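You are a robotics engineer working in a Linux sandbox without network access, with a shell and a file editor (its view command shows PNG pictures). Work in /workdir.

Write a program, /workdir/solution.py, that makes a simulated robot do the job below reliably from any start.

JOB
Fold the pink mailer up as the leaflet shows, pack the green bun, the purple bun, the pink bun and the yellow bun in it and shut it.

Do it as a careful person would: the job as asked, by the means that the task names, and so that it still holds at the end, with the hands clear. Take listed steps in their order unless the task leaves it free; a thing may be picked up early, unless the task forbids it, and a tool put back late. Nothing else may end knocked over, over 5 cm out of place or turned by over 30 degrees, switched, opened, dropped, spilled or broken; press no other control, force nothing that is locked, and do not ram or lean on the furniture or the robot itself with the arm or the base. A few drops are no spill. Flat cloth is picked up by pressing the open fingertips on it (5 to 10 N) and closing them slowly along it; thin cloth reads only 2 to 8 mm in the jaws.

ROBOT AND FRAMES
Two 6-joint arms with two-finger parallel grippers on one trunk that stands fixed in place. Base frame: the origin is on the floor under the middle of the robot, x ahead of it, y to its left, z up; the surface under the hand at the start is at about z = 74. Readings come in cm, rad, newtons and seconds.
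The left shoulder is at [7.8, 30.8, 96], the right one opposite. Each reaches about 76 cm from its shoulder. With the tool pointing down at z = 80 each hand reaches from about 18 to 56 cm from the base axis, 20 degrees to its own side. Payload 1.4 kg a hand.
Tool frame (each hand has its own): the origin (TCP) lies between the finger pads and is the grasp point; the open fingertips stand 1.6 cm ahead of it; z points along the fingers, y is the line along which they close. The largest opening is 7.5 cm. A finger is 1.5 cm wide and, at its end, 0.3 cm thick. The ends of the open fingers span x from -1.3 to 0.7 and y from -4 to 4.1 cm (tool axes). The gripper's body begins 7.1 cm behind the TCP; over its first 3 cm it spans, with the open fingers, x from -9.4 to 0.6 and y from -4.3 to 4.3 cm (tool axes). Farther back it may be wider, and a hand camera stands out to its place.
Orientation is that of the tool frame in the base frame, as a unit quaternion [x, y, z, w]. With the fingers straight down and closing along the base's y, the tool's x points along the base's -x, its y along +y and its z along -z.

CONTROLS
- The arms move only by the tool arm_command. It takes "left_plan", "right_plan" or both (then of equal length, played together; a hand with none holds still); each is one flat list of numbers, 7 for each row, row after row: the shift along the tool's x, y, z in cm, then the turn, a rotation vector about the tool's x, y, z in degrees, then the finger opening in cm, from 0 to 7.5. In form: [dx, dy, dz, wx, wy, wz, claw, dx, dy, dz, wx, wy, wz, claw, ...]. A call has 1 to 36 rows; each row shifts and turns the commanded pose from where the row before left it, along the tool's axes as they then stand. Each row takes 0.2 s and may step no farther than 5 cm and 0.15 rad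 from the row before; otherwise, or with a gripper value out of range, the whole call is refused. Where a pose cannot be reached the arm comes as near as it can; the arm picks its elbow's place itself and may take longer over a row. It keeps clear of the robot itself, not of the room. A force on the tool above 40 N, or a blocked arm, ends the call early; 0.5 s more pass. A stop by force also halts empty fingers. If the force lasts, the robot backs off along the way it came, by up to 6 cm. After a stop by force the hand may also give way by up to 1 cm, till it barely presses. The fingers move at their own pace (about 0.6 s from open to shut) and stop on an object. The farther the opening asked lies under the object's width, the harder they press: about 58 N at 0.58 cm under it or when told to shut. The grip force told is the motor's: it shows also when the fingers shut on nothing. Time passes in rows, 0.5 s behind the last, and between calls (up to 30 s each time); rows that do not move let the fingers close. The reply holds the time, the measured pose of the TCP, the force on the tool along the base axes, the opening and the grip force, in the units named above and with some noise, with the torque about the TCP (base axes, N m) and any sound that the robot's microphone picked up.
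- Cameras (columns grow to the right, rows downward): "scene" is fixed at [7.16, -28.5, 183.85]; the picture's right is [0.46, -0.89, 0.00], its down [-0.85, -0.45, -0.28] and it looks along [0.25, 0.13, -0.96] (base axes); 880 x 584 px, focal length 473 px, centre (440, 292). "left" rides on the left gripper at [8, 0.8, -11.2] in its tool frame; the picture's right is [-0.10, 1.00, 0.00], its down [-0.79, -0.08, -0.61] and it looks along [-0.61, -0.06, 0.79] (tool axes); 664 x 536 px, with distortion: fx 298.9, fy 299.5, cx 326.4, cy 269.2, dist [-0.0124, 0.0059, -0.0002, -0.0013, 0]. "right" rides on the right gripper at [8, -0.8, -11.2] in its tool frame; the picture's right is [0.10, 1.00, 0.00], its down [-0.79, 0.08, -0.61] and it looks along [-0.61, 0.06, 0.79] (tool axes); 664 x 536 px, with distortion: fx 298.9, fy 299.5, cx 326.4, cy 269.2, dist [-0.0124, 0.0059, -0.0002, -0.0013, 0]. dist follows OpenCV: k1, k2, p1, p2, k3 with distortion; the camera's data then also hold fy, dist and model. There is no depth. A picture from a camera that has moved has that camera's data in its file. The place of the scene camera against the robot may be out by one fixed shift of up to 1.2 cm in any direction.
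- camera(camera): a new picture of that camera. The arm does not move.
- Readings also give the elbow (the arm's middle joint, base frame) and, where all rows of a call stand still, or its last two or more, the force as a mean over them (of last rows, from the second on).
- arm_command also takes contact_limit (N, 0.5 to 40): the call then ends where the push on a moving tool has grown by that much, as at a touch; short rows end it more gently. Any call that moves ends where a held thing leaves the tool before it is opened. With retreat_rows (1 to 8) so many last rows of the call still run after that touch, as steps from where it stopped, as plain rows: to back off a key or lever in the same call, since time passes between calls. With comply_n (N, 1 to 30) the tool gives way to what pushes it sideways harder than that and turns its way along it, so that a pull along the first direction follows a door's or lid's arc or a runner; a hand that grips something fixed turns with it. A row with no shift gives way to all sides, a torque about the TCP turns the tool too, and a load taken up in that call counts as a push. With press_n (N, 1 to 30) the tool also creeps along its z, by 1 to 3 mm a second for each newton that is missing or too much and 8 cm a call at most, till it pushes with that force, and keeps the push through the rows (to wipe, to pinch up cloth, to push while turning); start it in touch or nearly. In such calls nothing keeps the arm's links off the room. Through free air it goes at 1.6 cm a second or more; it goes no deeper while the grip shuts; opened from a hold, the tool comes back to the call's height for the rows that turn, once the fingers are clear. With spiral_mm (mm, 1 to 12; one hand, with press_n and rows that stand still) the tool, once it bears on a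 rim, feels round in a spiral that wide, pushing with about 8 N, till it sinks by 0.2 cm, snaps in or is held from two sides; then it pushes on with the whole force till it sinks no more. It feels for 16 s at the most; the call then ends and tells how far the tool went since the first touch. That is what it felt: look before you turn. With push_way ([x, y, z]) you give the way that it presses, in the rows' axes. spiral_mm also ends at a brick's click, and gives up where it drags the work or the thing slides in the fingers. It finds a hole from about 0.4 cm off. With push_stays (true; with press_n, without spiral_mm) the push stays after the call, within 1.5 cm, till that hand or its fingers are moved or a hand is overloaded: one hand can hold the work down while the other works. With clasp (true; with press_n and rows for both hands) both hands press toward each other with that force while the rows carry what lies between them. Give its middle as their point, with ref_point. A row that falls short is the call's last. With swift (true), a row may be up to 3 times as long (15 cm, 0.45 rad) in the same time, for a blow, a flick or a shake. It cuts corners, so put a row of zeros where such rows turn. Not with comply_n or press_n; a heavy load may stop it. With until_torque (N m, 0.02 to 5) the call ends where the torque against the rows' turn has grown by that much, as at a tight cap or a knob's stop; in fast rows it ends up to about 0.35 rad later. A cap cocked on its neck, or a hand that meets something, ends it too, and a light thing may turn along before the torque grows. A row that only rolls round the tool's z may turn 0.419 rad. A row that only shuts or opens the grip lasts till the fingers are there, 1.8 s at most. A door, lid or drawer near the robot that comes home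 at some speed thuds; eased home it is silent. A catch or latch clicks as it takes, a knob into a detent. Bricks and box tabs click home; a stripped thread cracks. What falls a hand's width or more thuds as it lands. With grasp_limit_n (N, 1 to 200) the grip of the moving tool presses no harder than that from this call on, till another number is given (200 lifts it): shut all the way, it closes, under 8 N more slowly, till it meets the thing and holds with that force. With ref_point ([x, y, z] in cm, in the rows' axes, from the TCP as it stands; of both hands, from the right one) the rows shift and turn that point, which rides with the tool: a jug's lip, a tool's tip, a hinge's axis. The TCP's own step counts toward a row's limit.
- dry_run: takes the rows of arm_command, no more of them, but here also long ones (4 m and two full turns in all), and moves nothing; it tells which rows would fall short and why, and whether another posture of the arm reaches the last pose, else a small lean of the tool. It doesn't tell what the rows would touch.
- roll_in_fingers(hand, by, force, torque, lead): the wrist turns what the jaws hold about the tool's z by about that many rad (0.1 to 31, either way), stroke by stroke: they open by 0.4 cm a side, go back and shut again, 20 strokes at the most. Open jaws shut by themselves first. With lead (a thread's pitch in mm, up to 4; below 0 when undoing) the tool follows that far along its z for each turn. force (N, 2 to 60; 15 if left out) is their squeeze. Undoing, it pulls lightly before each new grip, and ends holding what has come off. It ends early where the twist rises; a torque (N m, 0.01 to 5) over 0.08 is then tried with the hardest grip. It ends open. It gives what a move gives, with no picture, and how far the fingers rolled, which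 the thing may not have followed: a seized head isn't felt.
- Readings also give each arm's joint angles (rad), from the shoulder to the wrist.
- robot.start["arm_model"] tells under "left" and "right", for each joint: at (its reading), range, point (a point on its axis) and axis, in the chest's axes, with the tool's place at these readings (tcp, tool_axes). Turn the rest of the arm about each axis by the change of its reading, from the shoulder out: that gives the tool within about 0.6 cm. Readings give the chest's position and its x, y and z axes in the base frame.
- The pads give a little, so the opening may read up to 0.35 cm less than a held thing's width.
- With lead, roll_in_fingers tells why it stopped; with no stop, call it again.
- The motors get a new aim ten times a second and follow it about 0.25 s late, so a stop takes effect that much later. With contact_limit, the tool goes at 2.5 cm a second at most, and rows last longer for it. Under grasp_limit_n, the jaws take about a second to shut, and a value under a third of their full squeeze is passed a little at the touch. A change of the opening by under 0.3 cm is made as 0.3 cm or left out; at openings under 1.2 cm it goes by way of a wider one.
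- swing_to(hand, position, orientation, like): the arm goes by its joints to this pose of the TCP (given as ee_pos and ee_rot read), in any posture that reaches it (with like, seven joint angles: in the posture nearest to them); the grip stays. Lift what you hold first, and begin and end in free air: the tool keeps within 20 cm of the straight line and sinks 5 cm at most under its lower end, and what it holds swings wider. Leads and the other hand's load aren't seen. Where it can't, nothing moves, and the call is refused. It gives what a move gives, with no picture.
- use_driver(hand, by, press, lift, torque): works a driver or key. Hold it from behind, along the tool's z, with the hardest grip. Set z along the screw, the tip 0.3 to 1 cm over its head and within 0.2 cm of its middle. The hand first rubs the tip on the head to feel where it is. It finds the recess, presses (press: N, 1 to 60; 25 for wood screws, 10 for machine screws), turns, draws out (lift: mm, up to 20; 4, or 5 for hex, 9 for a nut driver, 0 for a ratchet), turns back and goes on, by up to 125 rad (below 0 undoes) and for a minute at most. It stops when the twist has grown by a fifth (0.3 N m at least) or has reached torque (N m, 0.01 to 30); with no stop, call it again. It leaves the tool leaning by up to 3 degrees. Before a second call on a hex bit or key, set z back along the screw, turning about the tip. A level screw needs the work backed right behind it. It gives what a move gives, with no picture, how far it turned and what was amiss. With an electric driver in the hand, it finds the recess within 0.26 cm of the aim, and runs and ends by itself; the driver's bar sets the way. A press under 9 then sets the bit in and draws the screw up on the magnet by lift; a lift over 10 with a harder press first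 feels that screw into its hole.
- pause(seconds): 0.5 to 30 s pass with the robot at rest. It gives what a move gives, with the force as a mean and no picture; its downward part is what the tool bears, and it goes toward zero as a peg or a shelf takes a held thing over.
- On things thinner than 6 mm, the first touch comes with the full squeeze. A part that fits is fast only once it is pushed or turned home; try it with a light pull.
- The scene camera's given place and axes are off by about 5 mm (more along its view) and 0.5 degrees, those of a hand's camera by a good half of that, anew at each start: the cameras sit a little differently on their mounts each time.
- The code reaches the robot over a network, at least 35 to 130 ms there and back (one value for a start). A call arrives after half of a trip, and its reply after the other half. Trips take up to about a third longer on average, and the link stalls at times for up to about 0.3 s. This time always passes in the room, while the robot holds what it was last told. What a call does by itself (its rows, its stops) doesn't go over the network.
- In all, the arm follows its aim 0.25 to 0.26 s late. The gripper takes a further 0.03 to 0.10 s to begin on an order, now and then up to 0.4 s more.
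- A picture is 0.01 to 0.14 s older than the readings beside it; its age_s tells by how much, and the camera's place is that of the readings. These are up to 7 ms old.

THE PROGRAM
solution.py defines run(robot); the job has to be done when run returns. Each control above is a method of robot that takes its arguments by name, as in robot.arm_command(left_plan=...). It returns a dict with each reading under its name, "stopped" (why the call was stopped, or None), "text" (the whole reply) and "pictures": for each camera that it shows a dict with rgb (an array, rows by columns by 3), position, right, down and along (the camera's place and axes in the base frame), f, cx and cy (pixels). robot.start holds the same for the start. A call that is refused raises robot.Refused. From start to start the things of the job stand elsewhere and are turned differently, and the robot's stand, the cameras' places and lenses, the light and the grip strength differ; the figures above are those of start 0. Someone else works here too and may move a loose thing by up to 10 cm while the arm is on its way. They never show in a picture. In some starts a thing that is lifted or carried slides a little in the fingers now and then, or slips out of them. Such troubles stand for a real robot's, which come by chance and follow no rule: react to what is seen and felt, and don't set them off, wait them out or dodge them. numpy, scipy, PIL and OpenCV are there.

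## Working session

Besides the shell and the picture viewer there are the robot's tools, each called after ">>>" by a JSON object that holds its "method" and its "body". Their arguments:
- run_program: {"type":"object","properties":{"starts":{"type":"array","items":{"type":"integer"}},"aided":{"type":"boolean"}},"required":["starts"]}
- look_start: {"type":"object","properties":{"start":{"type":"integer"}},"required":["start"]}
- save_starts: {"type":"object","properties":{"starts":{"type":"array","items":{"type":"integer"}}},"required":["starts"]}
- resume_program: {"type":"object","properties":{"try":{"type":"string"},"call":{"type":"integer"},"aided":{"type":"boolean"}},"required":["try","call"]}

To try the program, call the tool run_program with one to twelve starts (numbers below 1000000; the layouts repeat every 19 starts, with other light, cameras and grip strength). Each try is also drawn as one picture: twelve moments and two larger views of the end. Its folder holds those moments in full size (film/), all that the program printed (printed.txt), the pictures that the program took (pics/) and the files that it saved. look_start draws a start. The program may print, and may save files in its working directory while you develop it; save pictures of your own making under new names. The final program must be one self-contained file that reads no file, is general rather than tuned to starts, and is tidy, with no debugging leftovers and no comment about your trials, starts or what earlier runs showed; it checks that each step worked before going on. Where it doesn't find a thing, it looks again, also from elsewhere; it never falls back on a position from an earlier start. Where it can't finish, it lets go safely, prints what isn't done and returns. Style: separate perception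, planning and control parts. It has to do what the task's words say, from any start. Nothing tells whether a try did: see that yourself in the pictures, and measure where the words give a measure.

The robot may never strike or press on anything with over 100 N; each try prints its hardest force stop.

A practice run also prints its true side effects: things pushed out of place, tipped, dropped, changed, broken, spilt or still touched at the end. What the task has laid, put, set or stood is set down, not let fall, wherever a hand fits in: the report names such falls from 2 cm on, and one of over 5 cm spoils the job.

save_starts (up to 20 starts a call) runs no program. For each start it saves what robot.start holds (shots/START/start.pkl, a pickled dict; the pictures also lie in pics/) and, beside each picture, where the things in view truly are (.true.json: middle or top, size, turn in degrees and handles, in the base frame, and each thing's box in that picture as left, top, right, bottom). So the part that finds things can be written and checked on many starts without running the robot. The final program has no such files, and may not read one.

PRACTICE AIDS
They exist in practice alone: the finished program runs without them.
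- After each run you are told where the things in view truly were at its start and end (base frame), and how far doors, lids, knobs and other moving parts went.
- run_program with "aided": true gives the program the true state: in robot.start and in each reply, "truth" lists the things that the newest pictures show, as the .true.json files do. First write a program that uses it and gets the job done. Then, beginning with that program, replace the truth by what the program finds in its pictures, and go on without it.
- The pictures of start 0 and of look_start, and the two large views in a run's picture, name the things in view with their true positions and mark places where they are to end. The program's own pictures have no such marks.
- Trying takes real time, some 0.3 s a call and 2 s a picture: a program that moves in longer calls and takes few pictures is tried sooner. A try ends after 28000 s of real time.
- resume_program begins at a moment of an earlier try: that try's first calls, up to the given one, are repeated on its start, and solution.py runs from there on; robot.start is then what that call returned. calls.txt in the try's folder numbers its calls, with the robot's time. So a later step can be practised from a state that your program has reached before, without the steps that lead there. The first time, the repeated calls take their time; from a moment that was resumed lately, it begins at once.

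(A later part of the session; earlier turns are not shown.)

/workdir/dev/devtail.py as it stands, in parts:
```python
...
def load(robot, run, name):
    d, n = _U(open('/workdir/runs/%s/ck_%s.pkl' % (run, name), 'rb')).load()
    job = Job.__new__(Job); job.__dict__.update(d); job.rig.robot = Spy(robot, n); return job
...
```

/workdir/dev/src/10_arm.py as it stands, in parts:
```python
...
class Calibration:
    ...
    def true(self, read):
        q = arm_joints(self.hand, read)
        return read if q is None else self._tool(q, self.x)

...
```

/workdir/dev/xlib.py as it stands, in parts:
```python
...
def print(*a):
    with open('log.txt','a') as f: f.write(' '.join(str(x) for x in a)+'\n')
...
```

```bash
cd /workdir; ls; ls dev dev/src; cat dev/build.sh; wc -l dev/src/*
```

```text
__pycache__
dev
pics
runs
shots
solution.py
start0
dev:
__pycache__
build.sh
cal1.py
cal2.py
cal3.py
cal4.py
devtail.py
e1.py
fit2_011_start10.pkl
fit2_011_start13.pkl
fit_011_start10.pkl
fit_011_start13.pkl
flat.py
kin.py
mont.py
sol.py
src
util.py
xlib.py

dev/src:
00_geometry.py
10_arm.py
20_mailer.py
30_vision.py
40_control.py
60_job.py
#!/bin/bash
# usage: build.sh exp.py  -> dev solution with an experiment tail
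cd /workdir/dev; cat src/[0-8]*.py devtail.py $1 > /workdir/solution.py; cat src/[0-8]*.py devtail.py > /workdir/dev/sol.py; python3 -m py_compile /workdir/solution.py
  102 dev/src/00_geometry.py
  116 dev/src/10_arm.py
   40 dev/src/20_mailer.py
  165 dev/src/30_vision.py
   90 dev/src/40_control.py
   55 dev/src/60_job.py
  568 total
```

```bash
cd /workdir; cat dev/src/00_geometry.py dev/src/10_arm.py dev/src/20_mailer.py
```

```text
"""Fold a roll-end mailer, pack four buns in it and shut it (cm, degrees unless said)."""
import cv2
import numpy as np
from scipy.ndimage import map_coordinates
from scipy.optimize import least_squares
from scipy.spatial.transform import Rotation

HANDS = ("left", "right")
SIDE = {"left": 1, "right": -1}
OTHER = {"left": "right", "right": "left"}
TABLE = 74.0


class Unfinished(Exception):
    """A step could not be brought about."""


# ======================================================================== geometry

def sind(a):
    return np.sin(np.radians(a))


def cosd(a):
    return np.cos(np.radians(a))


def unit(v):
    v = np.asarray(v, float)
    return v / np.linalg.norm(v)


def shift(x, y, z):
    m = np.eye(4)
    m[:3, 3] = x, y, z
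    return m


def spin(axis, rad):
    """Turn about the x (0), y (1) or z (2) axis."""
    m = np.eye(4)
    j, k = (axis + 1) % 3, (axis + 2) % 3
    m[j, j] = m[k, k] = np.cos(rad)
    m[k, j] = np.sin(rad)
    m[j, k] = -m[k, j]
    return m


def turn(axis, degrees):
    return spin("xyz".index(axis), np.radians(degrees))


def twist(x):
    """Pose from a shift and a rotation vector in degrees."""
    m = shift(*x[:3])
    m[:3, :3] = cv2.Rodrigues(np.radians(np.asarray(x[3:6], float)))[0]
    return m


def untwist(m):
    return np.r_[m[:3, 3], Rotation.from_matrix(m[:3, :3]).as_rotvec(degrees=True)]


def inverse(m):
    out = np.eye(4)
    out[:3, :3] = m[:3, :3].T
    out[:3, 3] = -m[:3, :3].T @ m[:3, 3]
    return out


def apply(m, points):
    return np.asarray(points, float) @ m[:3, :3].T + m[:3, 3]


def aim(z, x):
    """Orientation with its z along z and its x as near to x as can be."""
    z = unit(z)
    x = unit(np.asarray(x, float) - z * np.dot(x, z))
    m = np.eye(4)
    m[:3, :3] = np.stack([x, np.cross(z, x), z], 1)
    return m


def place(point, attitude, spot=(0, 0, 0)):
    """Tool pose that brings the tool's own point `spot` to `point`."""
    return shift(*point) @ attitude @ shift(*(-np.asarray(spot, float)))


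def blend(a, b, s):
    m = a @ twist(np.r_[0, 0, 0, untwist(inverse(a) @ b)[3:] * s])
    m[:3, 3] = a[:3, 3] * (1 - s) + b[:3, 3] * s
    return m


def on_table(x, y, yaw):
    return shift(x, y, TABLE) @ turn("z", yaw)


def yaw_of(m):
    return np.degrees(np.arctan2(m[1, 0], m[0, 0]))


# ======================================================================== model of the arm

JOINT_LOW = np.array([-2.583, -1.536, 0.035, -1.536, 0.035, -2.059])
JOINT_HIGH = np.array([3.019, 2.059, 3.054, 1.536, 3.107, 2.059])
WRIST_TO_TCP = (4.4, 0.0, 16.63)
TIP = 1.6


def arm_foot(hand):
    return shift(6, 30 * SIDE[hand], 96)


def arm_frames(hand, q):
    """Frames of the six joints and of the tool."""
    s = SIDE[hand]
    frames = [arm_foot(hand) @ spin(2, -s * q[0])]
    for offset, axis, angle in (((2, 0, 0), 1, q[1]), ((0, 0, 26.4), 1, q[2]), ((-6, 0, 24.5), 1, q[3]),
                                ((0, 0, 7.4), 0, s * (np.pi / 2 - q[4])), ((0, 0, 0), 2, -s * q[5])):
        frames.append(frames[-1] @ shift(*offset) @ spin(axis, angle))
    return frames + [frames[-1] @ shift(*WRIST_TO_TCP)]


def arm_joints(hand, pose):
    """Joint angles for a tool pose, or None if it is too far."""
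    s = SIDE[hand]
    wrist = pose[:3, 3] - pose[:3, :3] @ WRIST_TO_TCP - arm_foot(hand)[:3, 3]
    heading = np.arctan2(wrist[1], wrist[0])
    local = spin(2, -heading)[:3, :3] @ pose[:3, :3]
    pitch = np.arctan2(local[0, 2], local[2, 2]) % (2 * np.pi)
    swing = -np.arcsin(np.clip(local[1, 2], -1, 1))
    rest = (spin(1, pitch) @ spin(0, swing))[:3, :3].T @ local
    out = np.hypot(wrist[0], wrist[1]) - 2 - 7.4 * np.sin(pitch)
    up = wrist[2] - 7.4 * np.cos(pitch)
    upper, fore, crank = 26.4, np.hypot(6, 24.5), np.arctan2(6, 24.5)
    cosine = (out * out + up * up - upper ** 2 - fore ** 2) / (2 * upper * fore)
    if abs(cosine) > 1:
        return None
    bend = np.arccos(cosine)
    lift = np.arctan2(out, up) - np.arctan2(fore * np.sin(bend), upper + fore * np.cos(bend))
    return np.array([-s * heading, lift, bend + crank, pitch - lift - bend - crank,
                     np.pi / 2 - s * swing, -s * np.arctan2(rest[1, 0], rest[0, 0])])


def wrist_load(hand, q):
    """Torque (N m) of the hand's weight on the two tilting joints of the wrist."""
    f = arm_frames(hand, q)
    centre = apply(f[5], (0, 0, 6))
    return np.array([np.cross(centre - f[i][:3, 3], (0, 0, -0.11)) @ axis
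                     for i, axis in ((3, f[3][:3, 1]), (4, -SIDE[hand] * f[4][:3, 0]))])


class Calibration:
    """Relates the pose that an arm reads to the pose that its tool and camera truly have.

    Unknowns: six joint offsets, the arm's foot (6), the camera's mount (6), the wrist's sag (2).
    """
    MEAN = np.r_[np.zeros(18), 0.5, 0.5]
    SPREAD = np.r_[0.3, 0.6, 0.6, 4, 3, 3, 2, 1, 1, 0.3, 0.7, 0.3, 0.35, 0.35, 0.35, 0.25, 0.25, 0.25, 0.2, 0.2]

    def __init__(self, hand, mount):
        self.hand = hand
        self.nominal_mount = mount
        self.x = self.MEAN.copy()
        self.views = []
        self.fingertips = None

    def _joint_error(self, q, x):
        error = x[:6].copy()
        error[3:5] += x[18:20] * wrist_load(self.hand, q)
        return np.radians(error)

    def _foot(self, x):
        foot = arm_foot(self.hand)
        return foot @ twist(x[6:12]) @ inverse(foot)

    def mount(self, x=None):
        x = self.x if x is None else x
        return shift(*x[12:15]) @ self.nominal_mount @ twist(np.r_[0, 0, 0, x[15:18]])

    def _tool(self, q, x):
        return self._foot(x) @ arm_frames(self.hand, q + self._joint_error(q, x))[-1]

    def true(self, read):
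        q = arm_joints(self.hand, read)
        return read if q is None else self._tool(q, self.x)

    def joints_for(self, pose):
        """The joint readings at which the tool truly has this pose."""
        q = arm_joints(self.hand, inverse(self._foot(self.x)) @ pose)
        return None if q is None else q - self._joint_error(q - np.radians(self.x[:6]), self.x)

    def read_for(self, pose):
        q = self.joints_for(pose)
        return pose if q is None else arm_frames(self.hand, q)[-1]

    def add(self, read, camera, covariance):
        """Take in a camera pose found in a picture, with its covariance in the camera's axes."""
        floor = np.diag([0.04, 0.04, 0.04, 0.08, 0.08, 0.08]) ** 2
        weight = np.linalg.cholesky(np.linalg.inv(covariance + floor)).T
        self.views.append((arm_joints(self.hand, read), inverse(camera), weight))
        self.solve()

    def solve(self):
        def residual(x):
            mount = self.mount(x)
            parts = [w @ untwist(found @ self._tool(q, x) @ mount) for q, found, w in self.views]
            if self.fingertips is not None:
                tips, seen = self.fingertips
                local = apply(inverse(mount), tips)
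                parts.append((local[:, :2] / local[:, 2:] - seen).ravel() / 0.003)
            return np.concatenate(parts + [(x - self.MEAN) / self.SPREAD])

        self.x = least_squares(residual, self.x, loss="soft_l1", f_scale=2.0, x_scale=self.SPREAD,
                               ftol=1e-4, max_nfev=20).x


# ======================================================================== model of the mailer
# The mailer's frame: origin on the table under the base's middle, x toward the lid, y to the left.

CARD = 0.3
HALF_DEPTH = 5.15
HALF_LENGTH = 12.84
WALL = 6.28
HALF_OUTLINE = np.array([
    (27.05, 0), (27.05, 9.23), (26.86, 10.0), (26.42, 10.63), (25.76, 11.06), (25.01, 11.25), (21.41, 11.25),
    (21.41, 11.75), (20.74, 11.76), (18.85, 17.1), (15.9, 17.1), (14.19, 15.87), (12.77, 14.44), (11.97, 13.07),
    (11.69, 11.8), (11.44, 11.8), (11.44, 12.55), (11.23, 12.55), (11.08, 14.77), (9.64, 17.25), (5.88, 17.25),
    (5.48, 16.87), (5.47, 12.55), (5.28, 12.55), (5.3, 19.19), (4.88, 19.19), (4.88, 19.82), (4.58, 25.94),
    (1.06, 25.94), (0.85, 26.2), (-0.85, 26.2), (-1.06, 25.94), (-4.58, 25.94), (-4.88, 19.82), (-4.88, 19.19),
    (-5.3, 19.19), (-5.28, 12.55), (-5.47, 12.55), (-5.48, 16.87), (-5.88, 17.25), (-9.64, 17.25),
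    (-11.08, 14.77), (-11.23, 12.55), (-11.42, 12.55), (-11.42, 1.09), (-10.95, 0.99), (-10.65, 0.76),
    (-10.43, 0.45), (-10.33, 0)])
OUTLINE = np.vstack([HALF_OUTLINE, HALF_OUTLINE[-2:0:-1] * (1, -1)])
SLOTS = [np.array([(-1.08, 11.98), (1.08, 11.98), (1.08, 12.42), (-1.08, 12.42)]) * (1, s) for s in (1, -1)]


class FlatBlank:
    """Signed distance (below 0 inside) to the outline of the flat blank."""
    DOTS, ORIGIN = 20, np.array([30.0, 40.0])

    def __init__(self):
        solid = np.zeros((80 * self.DOTS, 80 * self.DOTS), np.uint8)
        for polygon, value in [(OUTLINE, 1)] + [(slot, 0) for slot in SLOTS]:
            corners = np.round((polygon + self.ORIGIN)[:, ::-1] * self.DOTS * 16).astype(np.int32)
            cv2.fillPoly(solid, [corners], value, shift=4)
        inside, outside = (cv2.distanceTransform(m, cv2.DIST_L2, cv2.DIST_MASK_PRECISE) for m in (solid, 1 - solid))
        self.field = np.where(solid, 1 - inside, outside) / self.DOTS

    def distance(self, points):
        cells = (np.asarray(points)[..., :2] + self.ORIGIN) * self.DOTS
        return map_coordinates(self.field, [cells[..., 0], cells[..., 1]], order=1, mode="nearest")


BLANK = FlatBlank()
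```

```bash
cd /workdir; cat dev/src/30_vision.py dev/src/40_control.py
```

```text
# ======================================================================== perception

class View:
    """A picture with its lens, its pose and its colours as log ratios, which shade leaves alone."""

    def __init__(self, name, picture):
        self.name = name
        self.rgb = np.asarray(picture["rgb"])[..., :3]
        self.size = self.rgb.shape[:2]
        self.f = float(picture["f"])
        self.lens = np.array([[self.f, 0, picture["cx"]], [0, picture.get("fy", self.f), picture["cy"]], [0, 0, 1.0]])
        self.dist = np.array(picture.get("dist", np.zeros(5)), float)
        u, _, v = np.linalg.svd(np.stack([picture["right"], picture["down"], picture["along"]], 1))
        self.told = shift(*picture["position"])
        self.told[:3, :3] = u @ v
        self.pose = self.told
        logs = np.log(cv2.GaussianBlur(self.rgb.astype(np.float32), (0, 0), 0.8) + 6)
        self.red, self.blue, self.light = logs[..., 0] - logs[..., 1], logs[..., 2] - logs[..., 1], logs.mean(2)

    def rays(self, pixels):
        flat = cv2.undistortPoints(np.asarray(pixels, float).reshape(-1, 1, 2), self.lens, self.dist)[:, 0]
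        return np.c_[flat, np.ones(len(flat))]

    def project(self, points, pose=None):
        """Pixels and depths of points given in the base frame."""
        local = apply(inverse(self.pose if pose is None else pose), points)
        depth = np.maximum(local[..., 2], 1e-3)
        x, y = np.clip(local[..., 0] / depth, -3, 3), np.clip(local[..., 1] / depth, -3, 3)
        k1, k2, p1, p2, k3 = self.dist
        r2 = x * x + y * y
        gain = 1 + r2 * (k1 + r2 * (k2 + r2 * k3))
        x, y = x * gain + 2 * p1 * x * y + p2 * (r2 + 2 * x * x), y * gain + p1 * (r2 + 2 * y * y) + 2 * p2 * x * y
        return np.stack([self.lens[0, 0] * x + self.lens[0, 2], self.lens[1, 1] * y + self.lens[1, 2]], -1), local[..., 2]

    def holds(self, pixels, border=4):
        return ((pixels > border) & (pixels < np.array(self.size[::-1]) - 1 - border)).all(-1)

    def card_colour(self):
        """The card's colour in this picture, or None if there is next to none of it."""
        pink = (self.red > 0.16) & (self.red < 0.6) & (self.blue > -0.19) & (self.light > np.log(70))
        if pink.sum() < 1500:
            return None
        return [float(np.median(layer[pink])) for layer in (self.red, self.blue, self.light)]

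    def card_mask(self):
        colour = self.card_colour()
        if colour is None:
            return np.zeros(self.size, np.uint8)
        mask = (np.hypot(self.red - colour[0], self.blue - colour[1]) < 0.14) & (self.light > colour[2] - 0.75)
        return cv2.morphologyEx(mask.astype(np.uint8), cv2.MORPH_OPEN, np.ones((3, 3)))


def sample(layer, pixels):
    return map_coordinates(layer, [pixels[..., 1], pixels[..., 0]], order=1, mode="nearest")


def meet_level(camera, rays, height):
    """Where rays of a camera meet a level plane, and their depths."""
    way = rays @ camera[:3, :3].T
    depth = (height - camera[2, 3]) / np.minimum(way[:, 2], -0.05)
    return camera[:3, 3] + way * depth[:, None], depth


def card_border(view):
    """Points on the border of the card's pink face, but for where the grey hand hides it."""
    colour, mask = view.card_colour(), view.card_mask()
    _, labels, stats, _ = cv2.connectedComponentsWithStats(mask)
    mask = np.isin(labels, 1 + np.flatnonzero(stats[1:, cv2.CC_STAT_AREA] > 1000)).astype(np.uint8)
    rims = [c[:, 0] for c in cv2.findContours(mask, cv2.RETR_LIST, cv2.CHAIN_APPROX_NONE)[0] if len(c) > 12]
    if not rims:
        return np.zeros((0, 2))
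    points = np.vstack(rims).astype(float)
    points = points[view.holds(points)]
    down, across = np.gradient(cv2.GaussianBlur(mask.astype(np.float32), (0, 0), 1.5))
    outward = -np.c_[sample(across, points), sample(down, points)]
    outward /= np.linalg.norm(outward, axis=1)[:, None] + 1e-9
    steps = np.arange(-3, 3.01, 0.25)
    bright = cv2.GaussianBlur(view.rgb[..., 0].astype(np.float32) + view.rgb[..., 2], (0, 0), 0.7)
    profile = sample(bright, points[:, None] + steps[:, None] * outward[:, None])
    fall = np.maximum(profile[:, :-2] - profile[:, 2:], 0) ** 3 + 1e-6
    points = points + outward * ((fall * steps[1:-1]).sum(1) / fall.sum(1))[:, None]
    beyond = points + 5 * outward
    grey = (sample(view.red, beyond) < colour[0] - 0.15) & (sample(view.light, beyond) < colour[2] - 0.45)
    return points[~grey & (profile[:, 2] > 1.15 * profile[:, -3])]


def search_blank(views):
    """Rough place of the flat blank from one or more pictures, and the share of it that is seen."""
    cell = 0.5
    xs, ys = np.arange(-15, 100, cell), np.arange(-85, 85, cell)
    ground = np.stack(np.meshgrid(xs, ys, [TABLE + CARD], indexing="ij"), -1)[:, :, 0]
    votes = np.zeros(ground.shape[:2], np.float32)
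    for view in views:
        colour = view.card_colour()
        if colour is not None:
            wood = (view.blue < colour[1] - 0.2) & (view.red > 0.08)
            pixels, depth = view.project(ground)
            votes += sample(view.card_mask().astype(np.float32) - wood, pixels) * (view.holds(pixels) & (depth > 1))
    reach = np.arange(-32, 32.01, cell)
    patch = np.stack(np.meshgrid(reach, reach, [0], indexing="ij"), -1)[:, :, 0]
    best = (0.0, None)
    for yaw in range(-90, 91, 2):
        distance = BLANK.distance(apply(turn("z", -yaw), patch))
        stencil = ((distance < 0) * 1.0 - ((distance > 0) & (distance < 3))).astype(np.float32)
        score = cv2.matchTemplate(np.clip(votes, -1, 1), stencil, cv2.TM_CCORR) / np.abs(stencil).sum()
        i, j = np.unravel_index(score.argmax(), score.shape)
        if score[i, j] > best[0]:
            best = (float(score[i, j]), on_table(xs[i] + 32, ys[j] + 32, yaw))
    return best[1], best[0]


def fit_camera_to_blank(view, blank, rough):
    """The camera pose that puts the card's border on the flat blank's outline.

    Returns the pose, its covariance and the share of the border that fits.
    """
    border = card_border(view)
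    if len(border) < 150:
        return view.pose, None, 0.0
    rays = view.rays(border[::max(1, len(border) // 700)])
    first = inverse(blank) @ view.pose

    def miss(camera):
        points, depth = meet_level(camera, rays, CARD)
        return BLANK.distance(points) * view.f / depth

    def refine(camera):
        x = np.zeros(6)
        for scale, stiffness in ((8, 4), (3, 1.5), (1.2, 0.3), (0.6, 0.1)):
            fit = least_squares(lambda y: np.r_[miss(camera @ twist(y)), y * stiffness], x, loss="cauchy",
                                f_scale=scale, ftol=1e-4, max_nfev=25)
            x = fit.x
        camera = camera @ twist(x)
        return float(np.mean(np.abs(miss(camera)) < 1.0)), camera, fit.jac

    guesses = [first]
    if rough:
        steps = np.arange(-8, 8.1, 2)
        tried = [first @ twist((0, 0, 0, a, b, c)) for a in steps for b in steps for c in steps[1:-1:2]]
        tried.sort(key=lambda camera: np.minimum(np.abs(miss(camera)), 12).mean())
        guesses += tried[:4]
    share, camera, slope = max((refine(g) for g in guesses), key=lambda found: found[0])
    return blank @ camera, 4.0 * np.linalg.inv(slope.T @ slope + 1e-6 * np.eye(6)), share


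FINGERTIPS = np.array([(0.66, -3.86, TIP), (0.66, 3.86, TIP)])


def find_fingertips(views, mount):
    """Image-plane places of the ends of both open fingers, seen against the card or the table."""
    coloured = np.max([cv2.GaussianBlur(v.rgb[..., 0].astype(np.float32), (0, 0), 0.6) / np.exp(v.card_colour()[2])
                       for v in views], axis=0)
    found = []
    for u, v in np.round(views[0].project(FINGERTIPS, mount)[0]).astype(int):
        patch = cv2.resize(coloured[v - 25:v + 30, u - 30:u + 30], None, fx=4, fy=4, interpolation=cv2.INTER_LINEAR)
        dark = patch < np.percentile(patch, 3) + 0.5 * (np.percentile(patch, 60) - np.percentile(patch, 3))
        _, labels, stats, _ = cv2.connectedComponentsWithStats(dark.astype(np.uint8))
        rows, columns = np.nonzero(labels == 1 + stats[1:, cv2.CC_STAT_AREA].argmax())
        if rows.min() < 8 or rows.max() < patch.shape[0] - 2:
            return None
        end = rows < rows.min() + 12
        found.append((u - 30 + (columns[end].mean() - 1.5) / 4, v - 25 + (rows.min() - 2) / 4))
    return views[0].rays(found)[:, :2]


# ======================================================================== control

class Rig:
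    """Both arms, driven by true poses in the base frame."""
    ROWS_PER_CALL = 36

    def __init__(self, robot):
        self.robot = robot
        self.state = robot.start
        self.aim = {h: self.read(h) for h in HANDS}
        self.opening = {h: float(min(7.5, self.state[h + "_width"])) for h in HANDS}
        self.cal = {}
        for h in HANDS:
            self.cal[h] = Calibration(h, inverse(self.read(h)) @ View(h, robot.start["pictures"][h]).told)

    def read(self, hand):
        pose = shift(*self.state[hand + "_ee_pos"])
        pose[:3, :3] = Rotation.from_quat(self.state[hand + "_ee_rot"]).as_matrix()
        return pose

    def at(self, hand):
        """Where the tool truly is."""
        return self.cal[hand].true(self.read(hand))

    def goal(self, hand):
        """Where the tool is told to be."""
        return self.cal[hand].true(self.aim[hand])

    def force(self, hand):
        return np.array(self.state.get(hand + "_mean force", self.state[hand + "_ft_force"]), float)

    def width(self, hand):
        return float(self.state[hand + "_width"])

    def look(self, camera):
        view = View(camera, self.robot.camera(camera=camera)["pictures"][camera])
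        if camera in HANDS:
            cal = self.cal[camera]
            view.read = view.told @ inverse(cal.nominal_mount)
            view.pose = cal.true(view.read) @ cal.mount()
        return view

    def rows(self, hand, poses, opening=None, step=3.0, swing=7.0, rest=0, begin=None):
        """Rows (pose, opening) through the given poses, at most `step` cm and `swing` degrees each."""
        opening = self.opening[hand] if opening is None else opening
        last, rows = self.goal(hand) if begin is None else begin, []
        for pose in [poses] if isinstance(poses, np.ndarray) else poses:
            change = untwist(inverse(last) @ pose)
            count = max(1, int(np.ceil(max(np.linalg.norm(change[:3]) / step, np.linalg.norm(change[3:]) / swing) - 0.01)))
            rows += [(blend(last, pose, (i + 1) / count), opening) for i in range(count)]
            last = pose
        return rows + [(last, opening)] * rest

    def play(self, plans, **options):
        """Play rows for one or both hands. Returns why the arms were stopped, or None."""
        count = max(len(rows) for rows in plans.values())
        for first in range(0, count, self.ROWS_PER_CALL):
            call, aims = {}, {}
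            for hand, rows in plans.items():
                flat, last = [], self.aim[hand]
                for i in range(first, min(count, first + self.ROWS_PER_CALL)):
                    pose, self.opening[hand] = rows[min(i, len(rows) - 1)]
                    target = self.cal[hand].read_for(pose)
                    flat += [round(float(x), 4) for x in (*untwist(inverse(last) @ target), self.opening[hand])]
                    last = target
                call[hand + "_plan"], aims[hand] = flat, last
            self.state = self.robot.arm_command(**call, **options)
            self.aim.update(aims)
            for hand in plans:
                if self.state["stopped"] or hand + " hand out of reach" in self.state["text"]:
                    self.aim[hand] = self.read(hand)
            if self.state["stopped"]:
                return self.state["stopped"]
        return None

    def move(self, hand, poses, opening=None, step=3.0, swing=7.0, rest=0, **options):
        return self.play({hand: self.rows(hand, poses, opening, step, swing, rest)}, **options)

    def nudge(self, hand, by, **options):
        return self.move(hand, shift(*by) @ self.goal(hand), **options)

    def touch_down(self, hand, force=3.5, travel=2.5):
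        """Creep down till the hand bears on something. Returns whether it does."""
        for _ in range(int(travel / 0.25)):
            self.nudge(hand, (0, 0, -0.25), rest=2)
            if self.force(hand)[2] > force:
                return True
        return False
```

```bash
cd /workdir; cat dev/src/60_job.py dev/devtail.py dev/e1.py; cat dev/mont.py
```

```text
# ======================================================================== the job

def parked(hand):
    return place((27, 42 * SIDE[hand], 99), aim((0, 0, -1), (-1, 0, 0)))


class Job:
    def __init__(self, robot):
        self.rig = Rig(robot)
        self.box = None
        self.scene_pose = None

    def find_blank(self):
        rig = self.rig
        rig.play({h: rig.rows(h, parked(h), 7.5, step=4) for h in HANDS})
        scene = rig.look("scene")
        self.box, _ = search_blank([scene])
        if self.box is None:
            raise Unfinished("the mailer was not found")

    def calibrate(self):
        """Look at the flat blank from several postures to learn each arm's errors."""
        rig = self.rig
        y = float(np.clip(self.box[1, 3], -14, 14))
        x = float(np.clip(self.box[0, 3], 30, 38))
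        postures = [((2, 16, 22), (0.1, -0.1), 10), ((2, 16, 10), (0.0, -0.1), 90), ((-2, 12, 8), (0.1, -0.7), 85),
                    ((9, 14, 9), (0.5, -0.4), 30), ((3, 24, 8), (-0.2, 0.1), 0), ((3, 14, 9), (-0.1, -0.5), 0),
                    ((8, 18, 12), (0.2, 0.0), 50)]
        seen = {h: [] for h in HANDS}
        for (dx, dy, dz), (lean_x, lean_y), roll in postures:
            plans = {}
            for h in HANDS:
                s = SIDE[h]
                attitude = aim((lean_x, s * lean_y, -1), (-cosd(roll), s * sind(roll), 0))
                plans[h] = rig.rows(h, place((x + dx, y + s * dy, TABLE + dz), attitude), step=4, swing=8)
            rig.play(plans)
            for h in HANDS:
                view = rig.look(h)
                camera, covariance, share = fit_camera_to_blank(view, self.box, len(rig.cal[h].views) < 3)
                note("cal", h, share, untwist(inverse(view.pose) @ camera))  # DEV
                if share > 0.55:
                    rig.cal[h].add(view.read, camera, covariance)
                    seen[h].append(view)
        for h in HANDS:
            cal = rig.cal[h]
            if len(seen[h]) < 4:
                raise Unfinished("the %s camera did not make out the flat mailer" % h)
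            tips = find_fingertips(seen[h], cal.mount())
            note("mount", cal.x[12:18], "tips", tips.ravel().round(4).tolist(), "off px", (views_px(seen[h][0], cal, tips)))  # DEV
            if tips is not None:
                cal.fingertips = (FINGERTIPS, tips)
                cal.solve()
            note("x", cal.x)  # DEV


# ---------------------------------------------------------------- development aids
import pickle, os, time, json
np.set_printoptions(precision=2, suppress=True, linewidth=220)
def note(*a):
    with open('log.txt', 'a') as f: f.write(' '.join('%.2f' % x if isinstance(x, float) else str(x) for x in a) + '\n')
def views_px(v, cal, tips):
    l = apply(inverse(cal.mount()), FINGERTIPS); return ((tips - l[:, :2] / l[:, 2:]) * v.f).ravel()
class Spy:
    def __init__(s, robot, n=0):
        s.r = robot; s.n = n; s.start = robot.start; s.Refused = robot.Refused; s.truth = {}; s.now = []; s.t = 0; s.see(robot.start)
    def see(s, r):
        if r.get('truth'):
            s.now = r['truth']
            for t in r['truth']: s.truth[t['name']] = t
        s.t = r.get('t', s.t)
    def __getattr__(s, k):
        f = getattr(s.r, k)
        def call(**kw):
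            r = f(**kw); s.n += 1; s.see(r)
            if k not in ('camera', 'dry_run'):
                extra = [l[:170] for l in r['text'].split('\n') if not l.startswith(('t:', 'left_', 'right_', 'chest', 'left joints allow', 'right joints allow', 'stops so far'))]
                if extra: note('  !! call', s.n, extra)
            return r
        return call
def ang(job):
    spy = job.rig.robot; ab = lambda n: ''.join(x[0] for x in n.replace('pink mailer ', '').split())
    m = spy.truth.get('pink mailer')
    if m is None: return ''
    return '(%.1f %.1f %.0f%s) ' % (m['centre'][0], m['centre'][1], (m['yaw'] + 180) % 180 - 90, ' tilt%d' % m['tilt'] if m['tilt'] else '') + ' '.join('%s=%.0f' % (ab(t['name']), t['now']) for t in sorted(spy.now, key=lambda t: t['name']) if abs(t.get('now', 0)) > 0.7)
def show(job, h, tag='', spot=(0, 0, TIP)):
    rig = job.rig; Fi = inverse(job.box); p = apply(Fi @ rig.at(h), spot); c = apply(Fi @ rig.goal(h), spot); f = Fi[:3, :3] @ rig.force(h)
    note(tag, h[0], 'p %.2f %.2f %.2f' % tuple(p), 'e %.2f %.2f %.2f' % tuple(p - c), 'F %.0f %.0f %.0f' % tuple(f), '|', ang(job))
def save(job, name):
    spy = job.rig.robot; job.rig.robot = None
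    pickle.dump((job.__dict__, spy.n), open('ck_%s.pkl' % name, 'wb')); job.rig.robot = spy
    note('== checkpoint', name, 'call', spy.n, 't', float(spy.t), ang(job))
class _U(pickle.Unpickler):
    def find_class(s, m, n): return globals()[n] if n in globals() and not m.startswith(('numpy', 'scipy', 'builtins')) else super().find_class(m, n)
def load(robot, run, name):
    d, n = _U(open('/workdir/runs/%s/ck_%s.pkl' % (run, name), 'rb')).load()
    job = Job.__new__(Job); job.__dict__.update(d); job.rig.robot = Spy(robot, n); return job
import sys, types
_m = types.ModuleType('solmod'); sys.modules['solmod'] = _m
for _k, _v in list(globals().items()):
    if isinstance(_v, type) and _v.__module__ == __name__: _v.__module__ = 'solmod'; setattr(_m, _k, _v)
def run(robot):
    job = Job(Spy(robot)); t=time.process_time(); job.find_blank(); note(untwist(job.box), ang(job)); job.calibrate(); note('cpu',time.process_time()-t); save(job,'cal')
    rig=job.rig
    for h in HANDS:
        s=SIDE[h]
        rig.move(h, job.box@place((2,s*18,6),aim((0,0,-1),(-1,0,0))),0)
        rig.move(h, job.box@place((2,s*18,0.8),aim((0,0,-1),(-1,0,0)),(0,0,TIP)),step=1.5); rig.touch_down(h); show(job,h,'touch')
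        rig.nudge(h,(0,0,5))
import sys, cv2, numpy as np
# usage: mont.py out cols scale files...
out,cols,sc=sys.argv[1],int(sys.argv[2]),float(sys.argv[3]); fs=sys.argv[4:]
ims=[]
for f in fs:
    crop=None
    if ':' in f: f,c=f.split(':'); crop=list(map(int,c.split(',')))
    im=cv2.imread(f)
    if crop: im=im[crop[1]:crop[3],crop[0]:crop[2]]
    im=cv2.resize(im,None,fx=sc,fy=sc,interpolation=cv2.INTER_AREA if sc<1 else cv2.INTER_CUBIC)
    im=(255*(im/255.)**0.75).astype(np.uint8)
    cv2.putText(im,f.split('/')[-1][:-4],(3,14),0,0.5,(0,255,255),1); ims.append(im)
h=max(i.shape[0] for i in ims); w=max(i.shape[1] for i in ims)
W=np.zeros((h*((len(ims)+cols-1)//cols),w*cols,3),np.uint8)
for k,i in enumerate(ims): W[(k//cols)*h:(k//cols)*h+i.shape[0],(k%cols)*w:(k%cols)*w+i.shape[1]]=i
cv2.imwrite('/workdir/pics/'+out+'.png',W)
```

View /workdir/start0/pics/000_scene.png

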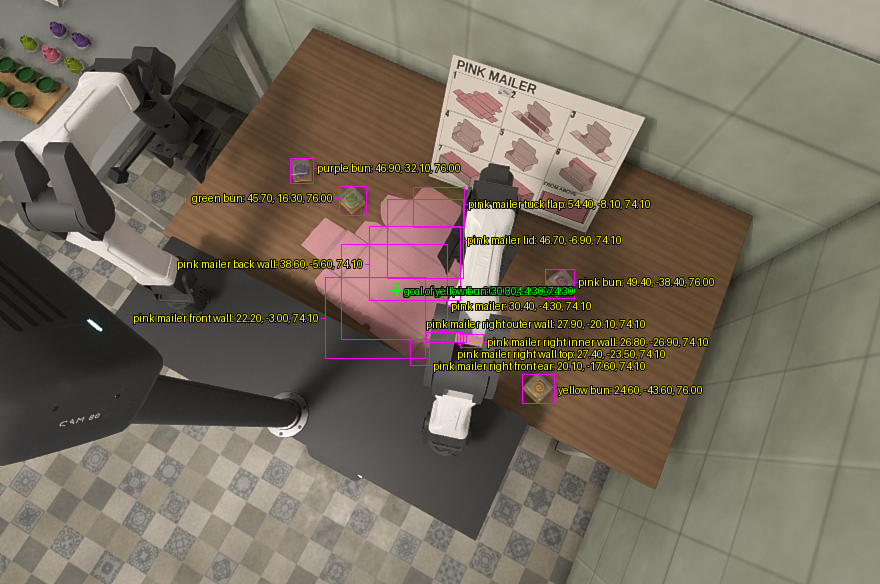

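```bash
cd /workdir; ls runs; ls runs/012_start10 runs/012_start10/film; cat runs/012_start10/log.txt; python3 - <<'E'
import json
print(json.dumps(json.load(open('shots/0/pics/000_scene.true.json')))[:5000])
E
cat dev/util.py; ls pics
```

```text
002_start0
003_start14
004_start13
005_start13
006_start13
007_start13
008_start10
009_start10
010_start13
011_start10
011_start13
012_start10
012_start13
runs/012_start10:
calls.txt
ck_cal.pkl
film
film.png
log.txt
pics
printed.txt
solution.py

runs/012_start10/film:
00_0s.png
01_2s.png
02_2s.png
03_8s.png
04_13s.png
05_20s.png
06_20s.png
07_25s.png
08_31s.png
09_37s.png
10_37s.png
11_37s.png
[ 39.5   1.   74.    0.    0.  -16. ] (41.0 1.7 -16) 
cal left 0.98 [-1.03 -1.93 -1.19 -4.66 -1.78  4.31]
cal right 0.99 [-0.86 -0.41 -0.76  3.    0.58 -3.44]
cal left 0.80 [ 0.43  0.05 -0.11  0.28  0.25 -0.18]
cal right 0.83 [ 0.29  0.42  0.05  0.54 -0.15  0.01]
cal left 0.80 [-0.06  0.03  0.04 -0.01  0.03  0.26]
cal right 0.83 [-0.07  0.02  0.15 -0.04  0.24  0.12]
cal left 0.89 [-0.14 -0.17 -0.15 -0.03 -0.01 -0.01]
cal right 0.73 [ 0.08 -0.01  0.09 -0.07  0.19  0.11]
cal left 0.96 [-0.06 -0.01  0.15 -0.1  -0.03 -0.08]
cal right 0.97 [ 0.05  0.14  0.18 -0.07  0.13 -0.15]
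cal left 0.87 [ 0.21 -0.    0.03  0.14  0.22 -0.12]
cal right 0.74 [-0.26 -0.03  0.03  0.15 -0.2   0.13]
cal left 0.98 [ 0.04 -0.08 -0.03  0.11 -0.02 -0.28]
cal right 0.79 [ 0.02 -0.08  0.02  0.06  0.    0.22]
mount [ 0.34  0.18 -0.2   0.21 -0.14 -0.1 ] tips [-0.2681, -0.0925, 0.2514, -0.1344] off px [-2.11  1.14 -0.1   1.37]
x [-0.    0.21 -0.14 -4.71  1.18 -4.03 -3.58 -1.25  0.35  0.11 -0.29  0.    0.34  0.21 -0.12  0.22 -0.13 -0.05  0.5   0.55]
mount [-0.42  0.02  0.05  0.36  0.24  0.15] tips [-0.2715, -0.1693, 0.2754, -0.1202] off px [-0.31  0.74  2.84  1.77]
x [ 0.4   0.08 -0.25  3.04  1.94 -2.25 -0.35 -0.54 -0.24  0.21 -0.01  0.4  -0.42 -0.03  0.14  0.36  0.28  0.04  0.46  0.63]
cpu 3.46
== checkpoint cal call 23 t 20.30 (41.0 1.7 -16) 
touch l p 2.09 17.96 0.35 e 0.09 -0.04 0.30 F 2 -0 8 | (41.0 1.7 -16) 
touch r p 1.98 -18.08 0.31 e -0.02 -0.08 0.26 F 1 0 5 | (41.0 1.7 -16) 
{"time_s": 0.0, "things": [{"name": "pink mailer", "centre": [30.4, -4.3, 74.1], "size": [25.6, 10.3, 0.3], "yaw": -99.0, "tilt": 0, "foot_top_z": [74.0, 74.3], "box": [341, 244, 447, 339]}, {"name": "green bun", "centre": [45.7, 16.3, 76.0], "size": [4.8, 4.8, 4.0], "yaw": -110.0, "tilt": 0, "foot_top_z": [74.0, 78.0], "box": [339, 186, 366, 215]}, {"name": "pink mailer inside", "top": [30.8, -4.3, 74.3], "size": [21.2, 7.6], "yaw": -99.0}, {"name": "purple bun", "centre": [46.9, 32.1, 76.0], "size": [4.8, 4.8, 4.0], "yaw": -146.0, "tilt": 0, "foot_top_z": [74.0, 78.0], "box": [290, 158, 313, 183]}, {"name": "pink bun", "centre": [49.4, -38.4, 76.0], "size": [4.8, 4.8, 4.0], "yaw": -120.0, "tilt": 0, "foot_top_z": [74.0, 78.0], "box": [545, 269, 574, 298]}, {"name": "yellow bun", "centre": [24.6, -43.6, 76.0], "size": [4.8, 4.8, 4.0], "yaw": -108.0, "tilt": 0, "foot_top_z": [74.0, 78.0], "box":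 [522, 374, 554, 403]}, {"name": "pink mailer right back ear", "centre": [36.2, -20.1, 74.1], "handles": [[35.5, -21.7, 74.1]], "moves": "turns", "axis": [-0.99, 0.16, 0.0], "pivot": [36.7, -17.9, 74.1], "now": 0.0, "shut_open": [90.0, 0.0]}, {"name": "pink mailer right outer wall", "centre": [27.9, -20.1, 74.1], "moves": "turns", "axis": [-0.99, 0.16, 0.0], "pivot": [28.4, -17.0, 74.1], "now": -0.0, "shut_open": [90.0, 0.0], "box": [426, 332, 463, 342]}, {"name": "pink mailer right wall top", "centre": [27.4, -23.5, 74.1], "moves": "turns", "axis": [-0.99, 0.16, 0.0], "pivot": [27.4, -23.2, 74.1], "now": -0.0, "shut_open": [90.0, 0.0], "box": [457, 333, 466, 342]}, {"name": "pink mailer right inner wall", "centre": [26.8, -26.9, 74.1], "handles": [[26.5, -29.2, 74.1]], "moves": "turns", "axis": [-0.99, 0.16, 0.0], "pivot": [27.3, -23.8, 74.1], "now": -0.0, "shut_open": [90.0, 0.0], "box": [460, 334, 483, 347]}, {"name": "pink mailer right lid wing", "centre": [44.5, -20.7, 74.1], "handles": [[45.1, -23.1, 74.1]], "moves": "turns", "axis": [-0.99, 0.16, 0.0], "pivot": [44.7, -18.4, 74.1], "now": 0.0, "shut_open": [90.0, 0.0]}, {"name": "pink mailer right front ear", "centre": [20.1, -17.6, 74.1], "handles": [[20.2, -19.3, 74.1]], "moves": "turns", "axis": [-0.99, 0.16, 0.0], "pivot": [20.2, -15.3, 74.1], "now": -0.0, "shut_open": [90.0, 0.0], "box": [410, 339, 429, 365]}, {"name": "pink mailer back wall", "centre": [38.6, -5.6, 74.1], "moves": "turns", "axis": [-0.16, -0.99, 0.0], "pivot": [35.5, -5.1, 74.1], "now": -0.0, "shut_open": [90.0, 0.0], "box": [369, 226, 460, 300]}, {"name": "pink mailer lid", "centre": [46.7, -6.9, 74.1], "moves": "turns", "axis": [-0.16, -0.99, 0.0], "pivot": [41.7, -6.1, 74.1], "now": -0.0, "shut_open": [90.0, 0.0], "box": [387, 199, 463, 278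]}, {"name": "pink mailer front wall", "centre": [22.2, -3.0, 74.1], "moves": "turns", "axis": [0.16, 0.99, 0.0], "pivot": [25.3, -3.5, 74.1], "now": 0.0, "shut_open": [90.0, 0.0], "box": [325, 277, 425, 358]}, {"name": "pink mailer tuck flap", "centre": [54.4, -8.1, 74.1], "handles": [[56.3, -8.4, 74.1]], "moves": "turns", "axis": [-0.16, -0.99, 0.0], "pivot": [51.6, -7.6, 74.1], "now": -0.0, "shut_open": [90.0, 0.0], "box": [413, 187, 464, 227]}]}
import json, pickle, numpy as np, cv2
np.set_printoptions(precision=2,suppress=True,linewidth=200)
def truth(i):
    th={}
    for c in ['scene','left','right']:
        for t in json.load(open(f'/workdir/shots/{i}/pics/000_{c}.true.json'))['things']:
            th[t['name']]=t
    return th
def start(i): return pickle.load(open(f'/workdir/shots/{i}/start.pkl','rb'))
def loadpic(path):
    d=json.load(open(path[:-4]+'.json'))
    for k in ['position','right','down','along']: d[k]=np.array(d[k],float)
    d['rgb']=cv2.imread(path)[:,:,::-1].copy()
    return d
def project(p,P):
    P=np.asarray(P,float); d=P-p['position']
    z=d@p['along']; x=d@p['right']/z; y=d@p['down']/z
    if 'dist' in p:
        k1,k2,p1,p2,k3=p['dist']; r2=x*x+y*y; g=1+k1*r2+k2*r2*r2+k3*r2**3
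        x,y=x*g+2*p1*x*y+p2*(r2+2*x*x), y*g+p1*(r2+2*y*y)+2*p2*x*y
    return np.stack([p['cx']+p['f']*x,p['cy']+p.get('fy',p['f'])*y],-1)
def rz(a): return np.array([[np.cos(a),-np.sin(a),0],[np.sin(a),np.cos(a),0],[0,0,1]])
leaflet.png
m.png
rect14.png
rect5.png
scenes_0.png
scenes_12.png
scenes_16.png
scenes_4.png
scenes_8.png
```

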